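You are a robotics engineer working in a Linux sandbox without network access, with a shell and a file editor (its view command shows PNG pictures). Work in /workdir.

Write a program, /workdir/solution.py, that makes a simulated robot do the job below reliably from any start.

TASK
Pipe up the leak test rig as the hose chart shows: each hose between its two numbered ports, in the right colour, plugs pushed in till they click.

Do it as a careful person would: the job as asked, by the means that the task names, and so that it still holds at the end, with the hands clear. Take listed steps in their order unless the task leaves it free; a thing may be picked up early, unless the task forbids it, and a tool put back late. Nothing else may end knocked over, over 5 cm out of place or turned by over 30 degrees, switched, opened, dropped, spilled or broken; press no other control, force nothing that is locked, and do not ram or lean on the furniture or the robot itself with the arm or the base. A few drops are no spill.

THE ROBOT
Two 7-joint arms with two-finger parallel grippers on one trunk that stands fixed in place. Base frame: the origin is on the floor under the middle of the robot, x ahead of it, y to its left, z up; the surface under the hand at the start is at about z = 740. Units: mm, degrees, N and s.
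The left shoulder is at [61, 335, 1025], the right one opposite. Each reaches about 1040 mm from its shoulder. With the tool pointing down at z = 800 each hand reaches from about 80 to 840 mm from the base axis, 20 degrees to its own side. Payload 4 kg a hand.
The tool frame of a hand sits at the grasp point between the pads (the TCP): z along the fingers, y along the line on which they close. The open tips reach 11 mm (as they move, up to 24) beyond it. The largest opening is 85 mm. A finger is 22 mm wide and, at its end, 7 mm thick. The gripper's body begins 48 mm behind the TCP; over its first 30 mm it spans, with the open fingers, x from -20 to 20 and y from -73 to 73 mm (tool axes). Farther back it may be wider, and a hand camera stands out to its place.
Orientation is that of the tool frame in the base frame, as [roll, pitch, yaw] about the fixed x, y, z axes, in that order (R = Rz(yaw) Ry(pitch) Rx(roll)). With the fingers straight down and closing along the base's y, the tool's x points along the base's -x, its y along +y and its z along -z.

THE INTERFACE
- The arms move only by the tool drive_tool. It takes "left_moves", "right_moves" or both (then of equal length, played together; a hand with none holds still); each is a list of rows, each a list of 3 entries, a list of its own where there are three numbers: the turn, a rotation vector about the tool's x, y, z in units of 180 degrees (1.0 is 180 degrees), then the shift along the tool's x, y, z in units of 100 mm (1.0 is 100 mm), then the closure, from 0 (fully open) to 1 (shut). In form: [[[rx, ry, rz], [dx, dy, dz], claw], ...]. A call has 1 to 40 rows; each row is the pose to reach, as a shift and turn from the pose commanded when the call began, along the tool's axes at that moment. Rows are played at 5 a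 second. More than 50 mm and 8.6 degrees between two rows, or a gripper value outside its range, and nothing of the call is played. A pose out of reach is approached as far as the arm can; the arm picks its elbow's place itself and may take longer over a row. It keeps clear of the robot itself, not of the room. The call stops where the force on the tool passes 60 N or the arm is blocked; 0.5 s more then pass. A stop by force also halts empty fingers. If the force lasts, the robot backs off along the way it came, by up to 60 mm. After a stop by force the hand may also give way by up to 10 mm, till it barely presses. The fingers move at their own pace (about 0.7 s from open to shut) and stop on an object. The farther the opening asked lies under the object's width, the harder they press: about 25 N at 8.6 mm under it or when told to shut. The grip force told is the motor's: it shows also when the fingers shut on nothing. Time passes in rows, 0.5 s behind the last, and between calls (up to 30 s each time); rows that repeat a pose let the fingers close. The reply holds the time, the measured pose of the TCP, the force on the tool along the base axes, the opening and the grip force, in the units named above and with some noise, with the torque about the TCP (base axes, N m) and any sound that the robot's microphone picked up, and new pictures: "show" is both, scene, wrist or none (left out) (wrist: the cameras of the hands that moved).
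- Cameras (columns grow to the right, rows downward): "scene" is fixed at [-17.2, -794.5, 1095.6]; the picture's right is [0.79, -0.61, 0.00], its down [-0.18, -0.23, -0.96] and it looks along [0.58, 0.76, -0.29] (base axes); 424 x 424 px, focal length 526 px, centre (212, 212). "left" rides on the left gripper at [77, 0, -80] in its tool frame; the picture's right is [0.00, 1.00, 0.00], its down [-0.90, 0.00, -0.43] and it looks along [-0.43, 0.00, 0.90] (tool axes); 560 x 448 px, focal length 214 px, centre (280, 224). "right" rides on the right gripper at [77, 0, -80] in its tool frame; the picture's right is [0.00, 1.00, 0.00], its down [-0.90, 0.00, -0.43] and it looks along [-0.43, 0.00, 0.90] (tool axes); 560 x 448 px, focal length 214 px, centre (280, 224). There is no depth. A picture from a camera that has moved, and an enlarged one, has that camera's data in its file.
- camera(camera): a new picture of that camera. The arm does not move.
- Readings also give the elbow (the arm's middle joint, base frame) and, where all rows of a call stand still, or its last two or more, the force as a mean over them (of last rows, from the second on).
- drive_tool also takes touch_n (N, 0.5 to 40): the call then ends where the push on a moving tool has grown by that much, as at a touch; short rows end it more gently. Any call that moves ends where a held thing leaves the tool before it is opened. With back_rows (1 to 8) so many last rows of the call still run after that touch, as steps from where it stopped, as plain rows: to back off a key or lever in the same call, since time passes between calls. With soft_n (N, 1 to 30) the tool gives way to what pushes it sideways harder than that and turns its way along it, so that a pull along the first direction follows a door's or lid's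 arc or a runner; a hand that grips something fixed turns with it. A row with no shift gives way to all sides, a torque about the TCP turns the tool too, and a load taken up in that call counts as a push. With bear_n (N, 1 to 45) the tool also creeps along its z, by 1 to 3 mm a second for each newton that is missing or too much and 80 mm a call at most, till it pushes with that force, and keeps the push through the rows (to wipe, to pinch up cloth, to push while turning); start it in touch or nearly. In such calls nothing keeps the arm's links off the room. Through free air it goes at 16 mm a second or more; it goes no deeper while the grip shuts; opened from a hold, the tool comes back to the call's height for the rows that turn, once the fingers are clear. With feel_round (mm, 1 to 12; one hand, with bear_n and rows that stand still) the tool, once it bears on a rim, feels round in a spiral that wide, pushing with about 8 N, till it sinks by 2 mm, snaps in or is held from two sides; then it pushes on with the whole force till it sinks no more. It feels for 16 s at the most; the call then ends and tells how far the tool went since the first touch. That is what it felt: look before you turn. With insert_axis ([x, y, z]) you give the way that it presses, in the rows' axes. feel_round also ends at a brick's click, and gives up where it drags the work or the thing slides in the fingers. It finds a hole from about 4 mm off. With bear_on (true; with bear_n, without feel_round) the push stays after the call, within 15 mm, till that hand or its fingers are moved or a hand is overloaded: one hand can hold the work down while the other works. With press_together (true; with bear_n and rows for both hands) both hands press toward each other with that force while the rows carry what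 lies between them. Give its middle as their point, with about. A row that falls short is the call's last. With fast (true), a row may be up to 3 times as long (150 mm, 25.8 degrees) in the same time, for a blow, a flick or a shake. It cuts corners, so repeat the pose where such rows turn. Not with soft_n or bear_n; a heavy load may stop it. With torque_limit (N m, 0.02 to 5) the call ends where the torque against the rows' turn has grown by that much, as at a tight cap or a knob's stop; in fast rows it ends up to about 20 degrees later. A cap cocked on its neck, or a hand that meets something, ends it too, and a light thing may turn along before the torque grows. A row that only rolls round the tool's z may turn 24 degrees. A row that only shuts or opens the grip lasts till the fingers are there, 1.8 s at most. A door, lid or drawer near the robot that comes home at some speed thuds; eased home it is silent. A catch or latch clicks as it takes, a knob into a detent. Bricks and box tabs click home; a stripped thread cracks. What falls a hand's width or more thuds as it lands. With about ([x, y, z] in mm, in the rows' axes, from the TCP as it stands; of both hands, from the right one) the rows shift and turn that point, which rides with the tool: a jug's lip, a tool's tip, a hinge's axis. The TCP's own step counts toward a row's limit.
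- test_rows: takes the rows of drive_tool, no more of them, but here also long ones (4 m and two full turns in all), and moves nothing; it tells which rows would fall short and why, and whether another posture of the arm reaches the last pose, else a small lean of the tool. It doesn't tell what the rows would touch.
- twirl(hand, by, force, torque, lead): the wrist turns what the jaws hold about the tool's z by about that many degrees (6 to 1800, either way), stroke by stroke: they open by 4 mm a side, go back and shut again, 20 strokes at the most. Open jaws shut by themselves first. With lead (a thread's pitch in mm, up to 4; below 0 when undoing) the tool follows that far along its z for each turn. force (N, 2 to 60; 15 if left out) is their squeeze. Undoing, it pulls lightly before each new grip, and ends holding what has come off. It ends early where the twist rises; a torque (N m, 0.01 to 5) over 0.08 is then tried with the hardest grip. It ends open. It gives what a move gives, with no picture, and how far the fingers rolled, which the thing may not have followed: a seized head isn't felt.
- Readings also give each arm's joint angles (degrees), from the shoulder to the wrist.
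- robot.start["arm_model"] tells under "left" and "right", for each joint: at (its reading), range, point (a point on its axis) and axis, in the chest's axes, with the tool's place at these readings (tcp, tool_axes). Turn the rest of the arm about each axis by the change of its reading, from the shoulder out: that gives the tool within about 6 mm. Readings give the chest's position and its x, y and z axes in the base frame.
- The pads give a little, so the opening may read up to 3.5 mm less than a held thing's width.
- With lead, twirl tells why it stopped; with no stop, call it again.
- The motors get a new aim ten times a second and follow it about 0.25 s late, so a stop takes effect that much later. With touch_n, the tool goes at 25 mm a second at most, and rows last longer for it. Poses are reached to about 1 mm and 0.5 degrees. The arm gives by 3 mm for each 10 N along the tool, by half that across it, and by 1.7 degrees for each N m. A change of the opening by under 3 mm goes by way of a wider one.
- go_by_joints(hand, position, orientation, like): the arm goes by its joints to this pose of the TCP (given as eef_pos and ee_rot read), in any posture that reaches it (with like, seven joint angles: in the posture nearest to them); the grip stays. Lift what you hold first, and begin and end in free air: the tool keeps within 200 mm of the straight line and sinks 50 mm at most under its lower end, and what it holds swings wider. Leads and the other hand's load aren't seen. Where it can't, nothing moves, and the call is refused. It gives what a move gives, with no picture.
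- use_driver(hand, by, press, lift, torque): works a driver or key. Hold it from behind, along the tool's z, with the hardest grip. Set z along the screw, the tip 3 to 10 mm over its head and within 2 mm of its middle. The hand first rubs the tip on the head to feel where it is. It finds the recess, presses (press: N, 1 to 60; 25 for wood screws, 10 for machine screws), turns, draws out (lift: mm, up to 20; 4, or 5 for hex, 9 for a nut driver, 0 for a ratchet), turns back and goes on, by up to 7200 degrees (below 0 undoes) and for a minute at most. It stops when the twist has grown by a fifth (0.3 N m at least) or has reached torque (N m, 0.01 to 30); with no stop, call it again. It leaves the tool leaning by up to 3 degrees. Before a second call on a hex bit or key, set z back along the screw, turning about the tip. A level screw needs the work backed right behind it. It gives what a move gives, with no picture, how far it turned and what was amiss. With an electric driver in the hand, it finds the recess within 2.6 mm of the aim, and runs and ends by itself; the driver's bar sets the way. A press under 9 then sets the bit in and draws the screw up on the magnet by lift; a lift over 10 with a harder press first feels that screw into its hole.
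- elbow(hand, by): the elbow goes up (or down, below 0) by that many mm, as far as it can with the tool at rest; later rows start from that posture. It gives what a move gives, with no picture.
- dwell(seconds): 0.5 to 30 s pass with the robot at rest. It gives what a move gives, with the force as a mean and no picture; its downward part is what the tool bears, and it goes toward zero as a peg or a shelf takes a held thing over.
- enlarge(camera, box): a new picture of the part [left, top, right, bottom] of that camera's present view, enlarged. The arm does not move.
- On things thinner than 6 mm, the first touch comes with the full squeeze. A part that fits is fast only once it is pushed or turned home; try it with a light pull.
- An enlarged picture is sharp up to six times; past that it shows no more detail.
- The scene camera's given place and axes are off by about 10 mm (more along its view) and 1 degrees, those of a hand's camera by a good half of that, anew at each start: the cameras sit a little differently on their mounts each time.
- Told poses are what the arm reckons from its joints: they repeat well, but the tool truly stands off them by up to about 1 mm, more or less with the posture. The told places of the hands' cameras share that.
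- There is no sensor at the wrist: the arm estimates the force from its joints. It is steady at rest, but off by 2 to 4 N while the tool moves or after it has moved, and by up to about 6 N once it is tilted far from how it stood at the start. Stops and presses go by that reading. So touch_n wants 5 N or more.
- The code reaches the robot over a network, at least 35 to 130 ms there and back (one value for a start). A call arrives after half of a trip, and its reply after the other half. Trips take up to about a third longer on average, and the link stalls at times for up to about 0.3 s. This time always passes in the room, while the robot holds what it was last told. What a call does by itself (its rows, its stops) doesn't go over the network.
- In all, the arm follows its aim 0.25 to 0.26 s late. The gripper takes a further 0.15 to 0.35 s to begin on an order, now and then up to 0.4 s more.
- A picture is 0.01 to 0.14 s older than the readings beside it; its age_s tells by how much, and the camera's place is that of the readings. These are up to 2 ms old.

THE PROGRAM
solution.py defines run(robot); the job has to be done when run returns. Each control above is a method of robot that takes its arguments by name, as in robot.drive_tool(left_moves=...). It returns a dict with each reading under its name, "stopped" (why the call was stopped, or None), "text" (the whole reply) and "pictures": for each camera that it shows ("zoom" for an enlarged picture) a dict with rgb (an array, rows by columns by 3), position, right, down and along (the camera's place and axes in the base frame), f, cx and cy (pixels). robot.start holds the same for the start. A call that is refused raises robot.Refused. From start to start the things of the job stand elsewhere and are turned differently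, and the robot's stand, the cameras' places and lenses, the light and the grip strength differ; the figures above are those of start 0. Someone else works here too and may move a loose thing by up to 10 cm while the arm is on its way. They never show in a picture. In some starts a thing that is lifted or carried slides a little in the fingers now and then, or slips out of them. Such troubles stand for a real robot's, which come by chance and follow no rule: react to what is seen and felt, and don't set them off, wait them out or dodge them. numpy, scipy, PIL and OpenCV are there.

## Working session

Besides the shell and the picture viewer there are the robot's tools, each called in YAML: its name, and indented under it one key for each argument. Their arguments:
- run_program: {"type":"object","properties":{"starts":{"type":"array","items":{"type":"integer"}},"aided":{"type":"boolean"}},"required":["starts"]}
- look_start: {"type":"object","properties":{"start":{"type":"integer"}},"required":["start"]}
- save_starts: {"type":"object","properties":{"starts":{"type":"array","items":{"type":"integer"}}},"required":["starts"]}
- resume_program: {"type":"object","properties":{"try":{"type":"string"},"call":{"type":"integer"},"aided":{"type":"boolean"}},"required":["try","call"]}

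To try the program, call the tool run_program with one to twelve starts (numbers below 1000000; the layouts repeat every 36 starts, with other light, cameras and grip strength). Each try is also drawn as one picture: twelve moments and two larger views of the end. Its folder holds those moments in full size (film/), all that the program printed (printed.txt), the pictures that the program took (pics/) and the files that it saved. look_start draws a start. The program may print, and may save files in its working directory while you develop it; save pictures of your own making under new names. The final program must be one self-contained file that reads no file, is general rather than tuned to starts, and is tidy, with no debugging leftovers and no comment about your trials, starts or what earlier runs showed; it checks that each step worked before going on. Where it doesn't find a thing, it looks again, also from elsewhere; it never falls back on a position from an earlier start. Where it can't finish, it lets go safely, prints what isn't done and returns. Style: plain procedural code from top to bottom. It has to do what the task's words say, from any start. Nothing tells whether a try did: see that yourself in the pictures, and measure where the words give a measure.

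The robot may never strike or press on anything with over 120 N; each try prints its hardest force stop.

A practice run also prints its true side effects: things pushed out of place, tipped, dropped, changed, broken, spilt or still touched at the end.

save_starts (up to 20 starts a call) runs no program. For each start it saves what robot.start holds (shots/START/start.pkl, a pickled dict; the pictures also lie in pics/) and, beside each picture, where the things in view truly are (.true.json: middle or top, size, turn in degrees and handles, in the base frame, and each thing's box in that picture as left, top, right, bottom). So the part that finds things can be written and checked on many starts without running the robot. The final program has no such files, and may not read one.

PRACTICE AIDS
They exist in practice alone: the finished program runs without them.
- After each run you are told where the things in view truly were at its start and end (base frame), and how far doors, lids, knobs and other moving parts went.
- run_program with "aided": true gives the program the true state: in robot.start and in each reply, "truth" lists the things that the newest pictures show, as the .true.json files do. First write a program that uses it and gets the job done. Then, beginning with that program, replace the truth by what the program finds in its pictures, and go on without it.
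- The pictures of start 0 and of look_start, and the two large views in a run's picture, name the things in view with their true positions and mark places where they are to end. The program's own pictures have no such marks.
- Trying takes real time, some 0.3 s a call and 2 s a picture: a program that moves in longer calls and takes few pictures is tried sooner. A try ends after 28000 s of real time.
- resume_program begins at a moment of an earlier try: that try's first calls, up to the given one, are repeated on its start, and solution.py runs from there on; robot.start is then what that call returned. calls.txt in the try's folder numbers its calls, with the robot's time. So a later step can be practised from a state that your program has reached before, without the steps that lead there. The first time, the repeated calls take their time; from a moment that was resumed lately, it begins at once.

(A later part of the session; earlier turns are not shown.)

run_program:
  starts: [738669,21306,626900,78089,73870,45662,227952,288989,710935,39071,921495,550876]

```text
start 738669: the program ran to its end; ended at 1327 s after 986 calls; force stops 0; side effects: none; picture: runs/039_start738669/film.png
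truly, at the start (base frame, mm): yellow hose middle [430.0, 350.0, 744.0]; yellow hose plug middle [540.0, 377.0, 748.0], turned -88.0 degrees; yellow hose plug middle [542.0, 331.0, 748.0], turned -88.0 degrees; yellow hose middle [530.0, 128.0, 763.0]; yellow hose plug middle [616.0, 199.0, 750.0], turned -140.0 degrees; yellow hose plug middle [636.0, 155.0, 747.0], turned -20.0 degrees; blue hose middle [517.0, 236.0, 744.0]; blue hose plug middle [623.0, 279.0, 748.0], turned -80.0 degrees; blue hose plug middle [631.0, 233.0, 748.0], turned -80.0 degrees; blue hose middle [506.0, 105.0, 748.0]; blue hose plug middle [594.0, 37.0, 748.0], turned -137.0 degrees; blue hose plug middle [582.0, 24.0, 748.0], turned -126.0 degrees; blue hose middle [484.0, -150.0, 744.0]; blue hose plug middle [596.0, -131.0, 748.0], turned -92.0 degrees; blue hose plug middle [594.0, -177.0, 748.0], turned -92.0 degrees; red hose middle [466.0, -41.0, 744.0]
truly, at the end (base frame, mm): yellow hose middle [570.0, 246.0, 758.0]; yellow hose plug middle [680.0, 291.0, 770.0], turned -90.0 degrees; yellow hose plug middle [680.0, 202.0, 770.0], turned -90.0 degrees; yellow hose middle [570.0, 288.0, 756.0]; yellow hose plug middle [680.0, 333.0, 770.0], turned -90.0 degrees; yellow hose plug middle [680.0, 244.0, 770.0], turned -90.0 degrees; blue hose middle [577.0, 71.0, 755.0]; blue hose plug middle [680.0, 159.0, 770.0], turned -89.0 degrees; blue hose plug middle [680.0, -18.0, 770.0], turned -91.0 degrees; blue hose middle [570.0, 69.0, 758.0]; blue hose plug middle [680.0, 113.0, 770.0], turned -90.0 degrees; blue hose plug middle [680.0, 24.0, 770.0], turned -90.0 degrees; blue hose middle [572.0, 1.0, 760.0]; blue hose plug middle [680.0, 66.0, 770.0], turned -90.0 degrees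; blue hose plug middle [680.0, -65.0, 770.0], turned -90.0 degrees; red hose middle [572.0, -220.0, 757.0]
All hoses are plugged in as the chart shows.

start 21306: the program ran to its end; ended at 1248 s after 974 calls; force stops 0; side effects: none; picture: runs/039_start21306/film.png
truly, at the start (base frame, mm): yellow hose middle [378.0, 274.0, 744.0]; yellow hose plug middle [491.0, 276.0, 748.0], turned -101.0 degrees; yellow hose plug middle [483.0, 231.0, 748.0], turned -101.0 degrees; yellow hose middle [478.0, 50.0, 744.0]; yellow hose plug middle [590.0, 67.0, 748.0], turned -93.0 degrees; yellow hose plug middle [588.0, 21.0, 748.0], turned -93.0 degrees; blue hose middle [453.0, 132.0, 744.0]; blue hose plug middle [560.0, 169.0, 748.0], turned -83.0 degrees; blue hose plug middle [566.0, 123.0, 748.0], turned -83.0 degrees; blue hose middle [408.0, -63.0, 744.0]; blue hose plug middle [518.0, -35.0, 748.0], turned -87.0 degrees; blue hose plug middle [520.0, -81.0, 748.0], turned -87.0 degrees; blue hose middle [432.0, -227.0, 747.0]; blue hose plug middle [546.0, -238.0, 748.0], turned -107.0 degrees; blue hose plug middle [526.0, -294.0, 748.0], turned -115.0 degrees; red hose middle [455.0, -213.0, 747.0]
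truly, at the end (base frame, mm): yellow hose middle [520.0, 188.0, 755.0]; yellow hose plug middle [630.0, 233.0, 770.0], turned -90.0 degrees; yellow hose plug middle [630.0, 144.0, 769.0], turned -90.0 degrees; yellow hose middle [519.0, 146.0, 761.0]; yellow hose plug middle [630.0, 102.0, 769.0], turned 90.0 degrees; yellow hose plug middle [630.0, 191.0, 769.0], turned 90.0 degrees; blue hose middle [520.0, -32.0, 757.0]; blue hose plug middle [630.0, 12.0, 770.0], turned -89.0 degrees; blue hose plug middle [630.0, -76.0, 770.0], turned -90.0 degrees; blue hose middle [527.0, -30.0, 755.0]; blue hose plug middle [630.0, 59.0, 769.0], turned -89.0 degrees; blue hose plug middle [630.0, -118.0, 770.0], turned -91.0 degrees; blue hose middle [522.0, -99.0, 763.0]; blue hose plug middle [630.0, -165.0, 769.0], turned 89.0 degrees; blue hose plug middle [630.0, -34.0, 770.0], turned 90.0 degrees; red hose middle [522.0, -364.0, 759.0]
All hoses are plugged in as the chart shows.

start 626900: the program ran to its end; ended at 1142 s after 872 calls; force stops 0; side effects: none; picture: runs/039_start626900/film.png
truly, at the start (base frame, mm): yellow hose middle [392.0, 343.0, 744.0]; yellow hose plug middle [505.0, 330.0, 748.0], turned -108.0 degrees; yellow hose plug middle [491.0, 287.0, 748.0], turned -108.0 degrees; yellow hose middle [352.0, 139.0, 744.0]; yellow hose plug middle [464.0, 119.0, 748.0], turned -112.0 degrees; yellow hose plug middle [447.0, 76.0, 748.0], turned -112.0 degrees; blue hose middle [388.0, 216.0, 744.0]; blue hose plug middle [501.0, 220.0, 748.0], turned -100.0 degrees; blue hose plug middle [494.0, 175.0, 748.0], turned -100.0 degrees; blue hose middle [411.0, 11.0, 744.0]; blue hose plug middle [524.0, 27.0, 748.0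], turned -93.0 degrees; blue hose plug middle [521.0, -18.0, 748.0], turned -93.0 degrees; blue hose middle [324.0, -180.0, 744.0]; blue hose plug middle [436.0, -163.0, 748.0], turned -93.0 degrees; blue hose plug middle [434.0, -209.0, 748.0], turned -93.0 degrees; red hose middle [386.0, -72.0, 744.0]
truly, at the end (base frame, mm): yellow hose middle [470.0, 239.0, 756.0]; yellow hose plug middle [580.0, 283.0, 770.0], turned -90.0 degrees; yellow hose plug middle [580.0, 194.0, 770.0], turned -90.0 degrees; yellow hose middle [470.0, 197.0, 759.0]; yellow hose plug middle [580.0, 241.0, 770.0], turned -90.0 degrees; yellow hose plug middle [580.0, 152.0, 770.0], turned -90.0 degrees; blue hose middle [470.0, 19.0, 758.0]; blue hose plug middle [580.0, 63.0, 770.0], turned -90.0 degrees; blue hose plug middle [580.0, -26.0, 770.0], turned -90.0 degrees; blue hose middle [477.0, 21.0, 756.0]; blue hose plug middle [580.0, 110.0, 770.0], turned -89.0 degrees; blue hose plug middle [580.0, -68.0, 770.0], turned -90.0 degrees; blue hose middle [472.0, -50.0, 761.0]; blue hose plug middle [580.0, 16.0, 770.0], turned -90.0 degrees; blue hose plug middle [580.0, -115.0, 770.0], turned -90.0 degrees; red hose middle [472.0, -315.0, 759.0]
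All hoses are plugged in as the chart shows.

start 78089: the program ran to its end; ended at 1310 s after 1005 calls; force stops 0; side effects: none; picture: runs/039_start78089/film.png
truly, at the start (base frame, mm): yellow hose middle [551.0, 515.0, 744.0]; yellow hose plug middle [663.0, 495.0, 748.0], turned -112.0 degrees; yellow hose plug middle [646.0, 452.0, 748.0], turned -112.0 degrees; yellow hose middle [523.0, 281.0, 744.0]; yellow hose plug middle [635.0, 260.0, 748.0], turned -112.0 degrees; yellow hose plug middle [618.0, 217.0, 748.0], turned -112.0 degrees; blue hose middle [443.0, 393.0, 744.0]; blue hose plug middle [551.0, 360.0, 748.0], turned -119.0 degrees; blue hose plug middle [529.0, 319.0, 748.0], turned -119.0 degrees; blue hose middle [460.0, 100.0, 744.0]; blue hose plug middle [557.0, 158.0, 748.0], turned -71.0 degrees; blue hose plug middle [572.0, 115.0, 748.0], turned -70.0 degrees; blue hose middle [484.0, -16.0, 744.0]; blue hose plug middle [596.0, -36.0, 748.0], turned -112.0 degrees; blue hose plug middle [579.0, -79.0, 748.0], turned -112.0 degrees; red hose middle [536.0, 134.0, 747.0]
truly, at the end (base frame, mm): yellow hose middle [570.0, 388.0, 757.0]; yellow hose plug middle [680.0, 432.0, 770.0], turned -90.0 degrees; yellow hose plug middle [680.0, 344.0, 770.0], turned -91.0 degrees; yellow hose middle [570.0, 346.0, 759.0]; yellow hose plug middle [680.0, 390.0, 770.0], turned -90.0 degrees; yellow hose plug middle [680.0, 301.0, 770.0], turned -90.0 degrees; blue hose middle [572.0, 100.0, 761.0]; blue hose plug middle [680.0, 165.0, 770.0], turned -89.0 degrees; blue hose plug middle [680.0, 35.0, 770.0], turned -90.0 degrees; blue hose middle [577.0, 170.0, 756.0]; blue hose plug middle [680.0, 259.0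, 770.0], turned -88.0 degrees; blue hose plug middle [680.0, 82.0, 770.0], turned -91.0 degrees; blue hose middle [570.0, 168.0, 758.0]; blue hose plug middle [680.0, 124.0, 770.0], turned -91.0 degrees; red hose middle [575.0, -79.0, 756.0]; red hose plug middle [680.0, -8.0, 770.0], turned -89.0 degrees
A red hose was not gripped; looking again.
A red hose was not gripped; looking again.
A red hose was not gripped; looking again.
All hoses are plugged in as the chart shows.

start 73870: the program ran to its end; ended at 1129 s after 884 calls; force stops 0; side effects: none; picture: runs/039_start73870/film.png
truly, at the start (base frame, mm): yellow hose middle [489.0, 271.0, 744.0]; yellow hose plug middle [600.0, 297.0, 748.0], turned -88.0 degrees; yellow hose plug middle [601.0, 251.0, 748.0], turned -88.0 degrees; yellow hose middle [451.0, 98.0, 744.0]; yellow hose plug middle [561.0, 128.0, 748.0], turned -87.0 degrees; yellow hose plug middle [564.0, 82.0, 748.0], turned -87.0 degrees; blue hose middle [362.0, 173.0, 744.0]; blue hose plug middle [472.0, 203.0, 748.0], turned -86.0 degrees; blue hose plug middle [475.0, 157.0, 748.0], turned -86.0 degrees; blue hose middle [460.0, -27.0, 744.0]; blue hose plug middle [564.0, 19.0, 748.0], turned -78.0 degrees; blue hose plug middle [574.0, -26.0, 748.0], turned -78.0 degrees; blue hose middle [458.0, -204.0, 744.0]; blue hose plug middle [562.0, -158.0, 748.0], turned -78.0 degrees; blue hose plug middle [571.0, -203.0, 748.0], turned -78.0 degrees; red hose middle [465.0, -105.0, 744.0]
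truly, at the end (base frame, mm): yellow hose middle [520.0, 238.0, 756.0]; yellow hose plug middle [630.0, 194.0, 770.0], turned -90.0 degrees; yellow hose middle [520.0, 197.0, 759.0]; yellow hose plug middle [630.0, 241.0, 770.0], turned -90.0 degrees; yellow hose plug middle [630.0, 152.0, 770.0], turned -90.0 degrees; blue hose middle [520.0, 18.0, 758.0]; blue hose plug middle [630.0, 63.0, 770.0], turned -90.0 degrees; blue hose plug middle [630.0, -26.0, 770.0], turned -90.0 degrees; blue hose middle [527.0, 21.0, 756.0]; blue hose plug middle [630.0, 109.0, 770.0], turned -89.0 degrees; blue hose plug middle [630.0, -68.0, 770.0], turned -91.0 degrees; blue hose middle [522.0, -50.0, 761.0]; blue hose plug middle [630.0, 16.0, 770.0], turned -90.0 degrees; red hose middle [523.0, -315.0, 760.0]; red hose plug middle [630.0, -247.0, 770.0], turned -89.0 degrees; red hose plug middle [630.0, -382.0, 770.0], turned -90.0 degrees
All hoses are plugged in as the chart shows.

start 45662: the program ran to its end; ended at 1297 s after 987 calls; force stops 0; side effects: none; picture: runs/039_start45662/film.png
truly, at the start (base frame, mm): yellow hose middle [426.0, 361.0, 744.0]; yellow hose plug middle [538.0, 343.0, 748.0], turned -111.0 degrees; yellow hose plug middle [522.0, 300.0, 748.0], turned -111.0 degrees; yellow hose middle [382.0, 115.0, 747.0]; yellow hose plug middle [496.0, 115.0, 748.0], turned -102.0 degrees; yellow hose plug middle [488.0, 74.0, 748.0], turned -100.0 degrees; blue hose middle [369.0, 174.0, 746.0]; blue hose plug middle [474.0, 221.0, 748.0], turned -77.0 degrees; blue hose plug middle [479.0, 184.0, 749.0], turned -71.0 degrees; blue hose middle [389.0, 21.0, 744.0]; blue hose plug middle [502.0, 22.0, 748.0],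 turned -101.0 degrees; blue hose plug middle [493.0, -23.0, 748.0], turned -101.0 degrees; blue hose middle [336.0, -223.0, 744.0]; blue hose plug middle [433.0, -164.0, 748.0], turned -70.0 degrees; blue hose plug middle [449.0, -207.0, 748.0], turned -70.0 degrees; red hose middle [372.0, -88.0, 744.0]
truly, at the end (base frame, mm): yellow hose middle [470.0, 239.0, 756.0]; yellow hose plug middle [580.0, 283.0, 770.0], turned -90.0 degrees; yellow hose plug middle [580.0, 194.0, 770.0], turned -91.0 degrees; yellow hose middle [470.0, 197.0, 758.0]; yellow hose plug middle [580.0, 241.0, 770.0], turned -90.0 degrees; yellow hose plug middle [580.0, 152.0, 770.0], turned -90.0 degrees; blue hose middle [470.0, 19.0, 758.0]; blue hose plug middle [580.0, 63.0, 770.0], turned -90.0 degrees; blue hose plug middle [580.0, -26.0, 770.0], turned -90.0 degrees; blue hose middle [477.0, 21.0, 756.0]; blue hose plug middle [580.0, 109.0, 770.0], turned -89.0 degrees; blue hose plug middle [580.0, -68.0, 770.0], turned -91.0 degrees; blue hose middle [472.0, -49.0, 761.0]; blue hose plug middle [580.0, 16.0, 770.0], turned -90.0 degrees; blue hose plug middle [580.0, -115.0, 770.0], turned -90.0 degrees; red hose middle [472.0, -270.0, 758.0]
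All hoses are plugged in as the chart shows.

start 227952: the program ran to its end; ended at 1275 s after 964 calls; force stops 0; side effects: none; picture: runs/039_start227952/film.png
truly, at the start (base frame, mm): yellow hose middle [440.0, 382.0, 744.0]; yellow hose plug middle [546.0, 341.0, 748.0], turned -123.0 degrees; yellow hose plug middle [521.0, 302.0, 748.0], turned -123.0 degrees; yellow hose middle [321.0, 102.0, 746.0]; yellow hose plug middle [436.0, 103.0, 749.0], turned -100.0 degrees; yellow hose plug middle [422.0, 50.0, 749.0], turned -105.0 degrees; blue hose middle [411.0, 194.0, 744.0]; blue hose plug middle [520.0, 225.0, 748.0], turned -86.0 degrees; blue hose plug middle [524.0, 179.0, 748.0], turned -86.0 degrees; blue hose middle [418.0, 66.0, 744.0]; blue hose plug middle [525.0, 30.0, 748.0], turned -121.0 degrees; blue hose plug middle [503.0, -10.0, 748.0], turned -120.0 degrees; blue hose middle [400.0, -171.0, 744.0]; blue hose plug middle [514.0, -157.0, 748.0], turned -94.0 degrees; blue hose plug middle [509.0, -202.0, 748.0], turned -94.0 degrees; red hose middle [437.0, -87.0, 744.0]
truly, at the end (base frame, mm): yellow hose middle [470.0, 239.0, 757.0]; yellow hose plug middle [580.0, 283.0, 770.0], turned -90.0 degrees; yellow hose plug middle [580.0, 194.0, 770.0], turned -90.0 degrees; yellow hose middle [470.0, 198.0, 759.0]; yellow hose plug middle [580.0, 241.0, 770.0], turned -91.0 degrees; yellow hose plug middle [580.0, 152.0, 770.0], turned -91.0 degrees; blue hose middle [477.0, 21.0, 756.0]; blue hose plug middle [580.0, 109.0, 770.0], turned -89.0 degrees; blue hose plug middle [580.0, -68.0, 770.0], turned -92.0 degrees; blue hose middle [472.0, -49.0, 761.0]; blue hose plug middle [580.0, 16.0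, 770.0], turned -90.0 degrees; blue hose plug middle [580.0, -115.0, 770.0], turned -91.0 degrees; blue hose middle [470.0, 19.0, 758.0]; blue hose plug middle [580.0, 63.0, 770.0], turned -90.0 degrees; blue hose plug middle [580.0, -26.0, 770.0], turned -91.0 degrees; red hose middle [473.0, -314.0, 760.0]
No click at port 1; the plug will be gripped afresh.
All hoses are plugged in as the chart shows.

start 288989: the program ran to its end; ended at 1236 s after 959 calls; force stops 0; side effects: none; picture: runs/039_start288989/film.png
truly, at the start (base frame, mm): yellow hose middle [394.0, 351.0, 744.0]; yellow hose plug middle [498.0, 305.0, 748.0], turned -126.0 degrees; yellow hose plug middle [472.0, 268.0, 748.0], turned -125.0 degrees; yellow hose middle [476.0, 104.0, 744.0]; yellow hose plug middle [589.0, 115.0, 748.0], turned -96.0 degrees; yellow hose plug middle [584.0, 70.0, 748.0], turned -96.0 degrees; blue hose middle [480.0, 223.0, 744.0]; blue hose plug middle [591.0, 247.0, 748.0], turned -89.0 degrees; blue hose plug middle [592.0, 201.0, 748.0], turned -89.0 degrees; blue hose middle [484.0, -31.0, 744.0]; blue hose plug middle [585.0, 21.0, 748.0], turned -75.0 degrees; blue hose plug middle [598.0, -24.0, 748.0], turned -75.0 degrees; blue hose middle [391.0, -223.0, 746.0]; blue hose plug middle [480.0, -156.0, 748.0], turned -65.0 degrees; blue hose plug middle [497.0, -182.0, 749.0], turned -58.0 degrees; red hose middle [500.0, -135.0, 744.0]
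truly, at the end (base frame, mm): yellow hose middle [520.0, 238.0, 756.0]; yellow hose plug middle [630.0, 194.0, 769.0], turned -90.0 degrees; yellow hose middle [520.0, 196.0, 758.0]; yellow hose plug middle [630.0, 152.0, 770.0], turned -90.0 degrees; blue hose middle [520.0, 18.0, 757.0]; blue hose plug middle [630.0, 62.0, 770.0], turned -89.0 degrees; blue hose plug middle [630.0, -26.0, 769.0], turned -91.0 degrees; blue hose middle [527.0, 21.0, 755.0]; blue hose plug middle [630.0, 109.0, 770.0], turned -89.0 degrees; blue hose plug middle [630.0, -68.0, 770.0], turned -91.0 degrees; blue hose middle [522.0, -49.0, 760.0]; blue hose plug middle [630.0, 16.0, 770.0], turned -90.0 degrees; blue hose plug middle [630.0, -115.0, 770.0], turned -90.0 degrees; red hose middle [527.0, -297.0, 760.0]; red hose plug middle [630.0, -247.0, 770.0], turned -89.0 degrees; red hose plug middle [630.0, -382.0, 770.0], turned -90.0 degrees
All hoses are plugged in as the chart shows.

start 710935: the program ran to its end; ended at 1077 s after 840 calls; force stops 0; side effects: none; picture: runs/039_start710935/film.png
truly, at the start (base frame, mm): yellow hose middle [370.0, 255.0, 744.0]; yellow hose plug middle [483.0, 269.0, 748.0], turned -94.0 degrees; yellow hose plug middle [480.0, 223.0, 748.0], turned -94.0 degrees; yellow hose middle [368.0, 9.0, 744.0]; yellow hose plug middle [478.0, 39.0, 748.0], turned -86.0 degrees; yellow hose plug middle [481.0, -7.0, 748.0], turned -86.0 degrees; blue hose middle [453.0, 68.0, 744.0]; blue hose plug middle [559.0, 95.0, 748.0], turned -79.0 degrees; blue hose plug middle [567.0, 50.0, 748.0], turned -79.0 degrees; blue hose middle [456.0, -60.0, 744.0]; blue hose plug middle [568.0, -38.0, 748.0], turned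 -91.0 degrees; blue hose plug middle [567.0, -84.0, 748.0], turned -91.0 degrees; blue hose middle [377.0, -245.0, 744.0]; blue hose plug middle [488.0, -220.0, 748.0], turned -89.0 degrees; blue hose plug middle [489.0, -266.0, 748.0], turned -89.0 degrees; red hose middle [472.0, -156.0, 744.0]
truly, at the end (base frame, mm): yellow hose middle [520.0, 189.0, 755.0]; yellow hose plug middle [630.0, 233.0, 770.0], turned -90.0 degrees; yellow hose plug middle [630.0, 144.0, 769.0], turned -90.0 degrees; yellow hose middle [520.0, 146.0, 758.0]; yellow hose plug middle [630.0, 191.0, 770.0], turned -90.0 degrees; yellow hose plug middle [630.0, 102.0, 770.0], turned -90.0 degrees; blue hose middle [521.0, -20.0, 757.0]; blue hose plug middle [630.0, 13.0, 770.0], turned -90.0 degrees; blue hose plug middle [630.0, -76.0, 770.0], turned -91.0 degrees; blue hose middle [527.0, -29.0, 755.0]; blue hose plug middle [630.0, 59.0, 770.0], turned -89.0 degrees; blue hose plug middle [630.0, -118.0, 770.0], turned -90.0 degrees; blue hose middle [522.0, -99.0, 759.0]; blue hose plug middle [630.0, -34.0, 770.0], turned -90.0 degrees; blue hose plug middle [630.0, -165.0, 769.0], turned -90.0 degrees; red hose middle [522.0, -320.0, 757.0]
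All hoses are plugged in as the chart shows.

start 39071: the program ran to its end; ended at 1136 s after 854 calls; force stops 0; side effects: none; picture: runs/039_start39071/film.png
truly, at the start (base frame, mm): yellow hose middle [513.0, 449.0, 744.0]; yellow hose plug middle [626.0, 442.0, 748.0], turned -105.0 degrees; yellow hose plug middle [614.0, 398.0, 748.0], turned -105.0 degrees; yellow hose middle [498.0, 159.0, 744.0]; yellow hose plug middle [589.0, 228.0, 748.0], turned -65.0 degrees; yellow hose plug middle [609.0, 187.0, 748.0], turned -65.0 degrees; blue hose middle [574.0, 285.0, 744.0]; blue hose plug middle [670.0, 346.0, 748.0], turned -69.0 degrees; blue hose plug middle [687.0, 303.0, 748.0], turned -69.0 degrees; blue hose middle [512.0, 74.0, 744.0]; blue hose plug middle [619.0, 111.0, 748.0], turned -83.0 degrees; blue hose plug middle [625.0, 65.0, 748.0], turned -83.0 degrees; blue hose middle [539.0, -120.0, 744.0]; blue hose plug middle [647.0, -84.0, 748.0], turned -83.0 degrees; blue hose plug middle [652.0, -129.0, 748.0], turned -83.0 degrees; red hose middle [508.0, 3.0, 744.0]
truly, at the end (base frame, mm): yellow hose middle [620.0, 338.0, 756.0]; yellow hose plug middle [730.0, 383.0, 770.0], turned -90.0 degrees; yellow hose plug middle [730.0, 293.0, 770.0], turned -90.0 degrees; yellow hose middle [620.0, 296.0, 758.0]; yellow hose plug middle [730.0, 340.0, 770.0], turned -90.0 degrees; yellow hose plug middle [730.0, 251.0, 770.0], turned -90.0 degrees; blue hose middle [620.0, 117.0, 758.0]; blue hose plug middle [730.0, 162.0, 770.0], turned -89.0 degrees; blue hose plug middle [730.0, 73.0, 770.0], turned -89.0 degrees; blue hose middle [627.0, 120.0, 756.0]; blue hose plug middle [730.0, 209.0, 770.0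], turned -88.0 degrees; blue hose plug middle [730.0, 32.0, 770.0], turned -91.0 degrees; blue hose middle [622.0, 50.0, 761.0]; blue hose plug middle [730.0, 115.0, 770.0], turned -89.0 degrees; blue hose plug middle [730.0, -15.0, 770.0], turned -91.0 degrees; red hose middle [622.0, -170.0, 758.0]
All hoses are plugged in as the chart shows.

start 921495: the program ran to its end; ended at 1191 s after 922 calls; force stops 0; side effects: none; picture: runs/039_start921495/film.png
truly, at the start (base frame, mm): yellow hose middle [437.0, 313.0, 744.0]; yellow hose plug middle [537.0, 367.0, 748.0], turned -73.0 degrees; yellow hose plug middle [550.0, 323.0, 748.0], turned -73.0 degrees; yellow hose middle [485.0, 76.0, 746.0]; yellow hose plug middle [553.0, 169.0, 748.0], turned -47.0 degrees; yellow hose plug middle [587.0, 126.0, 748.0], turned -52.0 degrees; blue hose middle [522.0, 247.0, 744.0]; blue hose plug middle [634.0, 269.0, 748.0], turned -90.0 degrees; blue hose plug middle [633.0, 223.0, 748.0], turned -90.0 degrees; blue hose middle [444.0, 45.0, 748.0]; blue hose plug middle [559.0, 65.0, 748.0], turned -93.0 degrees; blue hose plug middle [551.0, 1.0, 748.0], turned -100.0 degrees; blue hose middle [522.0, -112.0, 744.0]; blue hose plug middle [634.0, -133.0, 748.0], turned -112.0 degrees; blue hose plug middle [616.0, -176.0, 748.0], turned -112.0 degrees; red hose middle [546.0, -86.0, 751.0]
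truly, at the end (base frame, mm): yellow hose middle [570.0, 289.0, 757.0]; yellow hose plug middle [680.0, 333.0, 770.0], turned -90.0 degrees; yellow hose plug middle [680.0, 244.0, 770.0], turned -90.0 degrees; yellow hose middle [570.0, 246.0, 759.0]; yellow hose plug middle [680.0, 291.0, 770.0], turned -90.0 degrees; yellow hose plug middle [680.0, 202.0, 770.0], turned -89.0 degrees; blue hose middle [577.0, 71.0, 756.0]; blue hose plug middle [680.0, 159.0, 770.0], turned -89.0 degrees; blue hose plug middle [680.0, -18.0, 770.0], turned -91.0 degrees; blue hose middle [572.0, 0.0, 761.0]; blue hose plug middle [680.0, 66.0, 770.0], turned -90.0 degrees; blue hose plug middle [680.0, -65.0, 770.0], turned -90.0 degrees; blue hose middle [570.0, 69.0, 758.0]; blue hose plug middle [680.0, 113.0, 770.0], turned -90.0 degrees; blue hose plug middle [680.0, 24.0, 770.0], turned -90.0 degrees; red hose middle [573.0, -265.0, 764.0]
All hoses are plugged in as the chart shows.

start 550876: the program ran to its end; ended at 1226 s after 946 calls; force stops 0; side effects: none; picture: runs/039_start550876/film.png
truly, at the start (base frame, mm): yellow hose middle [516.0, 349.0, 747.0]; yellow hose plug middle [568.0, 453.0, 748.0], turned -39.0 degrees; yellow hose plug middle [614.0, 408.0, 748.0], turned -46.0 degrees; yellow hose middle [482.0, 262.0, 744.0]; yellow hose plug middle [593.0, 290.0, 748.0], turned -87.0 degrees; yellow hose plug middle [595.0, 244.0, 748.0], turned -87.0 degrees; blue hose middle [502.0, 289.0, 748.0]; blue hose plug middle [600.0, 339.0, 748.0], turned 123.0 degrees; blue hose plug middle [606.0, 311.0, 751.0], turned 94.0 degrees; blue hose middle [511.0, 163.0, 744.0]; blue hose plug middle [625.0, 157.0, 748.0],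 turned -105.0 degrees; blue hose plug middle [613.0, 112.0, 748.0], turned -105.0 degrees; blue hose middle [473.0, -80.0, 744.0]; blue hose plug middle [569.0, -19.0, 748.0], turned -69.0 degrees; blue hose plug middle [585.0, -61.0, 748.0], turned -69.0 degrees; red hose middle [512.0, 44.0, 744.0]
truly, at the end (base frame, mm): yellow hose middle [570.0, 388.0, 761.0]; yellow hose plug middle [680.0, 343.0, 770.0], turned 90.0 degrees; yellow hose plug middle [680.0, 433.0, 770.0], turned 90.0 degrees; yellow hose middle [570.0, 347.0, 759.0]; yellow hose plug middle [680.0, 391.0, 770.0], turned -90.0 degrees; yellow hose plug middle [680.0, 302.0, 770.0], turned -90.0 degrees; blue hose middle [570.0, 168.0, 758.0]; blue hose plug middle [680.0, 212.0, 770.0], turned -90.0 degrees; blue hose plug middle [680.0, 124.0, 770.0], turned -90.0 degrees; blue hose middle [577.0, 170.0, 756.0]; blue hose plug middle [680.0, 259.0, 770.0], turned -89.0 degrees; blue hose plug middle [680.0, 82.0, 770.0], turned -90.0 degrees; blue hose middle [572.0, 101.0, 761.0]; blue hose plug middle [680.0, 165.0, 770.0], turned -90.0 degrees; blue hose plug middle [680.0, 35.0, 770.0], turned -91.0 degrees; red hose middle [572.0, -166.0, 760.0]
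All hoses are plugged in as the chart shows.
```

```bash
cd /workdir; python3 endv.py 39 v/end39_red.png -390 -40; python3 - <<'EOF'
from PIL import Image
im=Image.open('/workdir/v/end39_red.png'); im.resize((int(im.width*0.85),int(im.height*0.85))).save('/workdir/v/end39_red.png')
EOF
```

```text
(no output)
```

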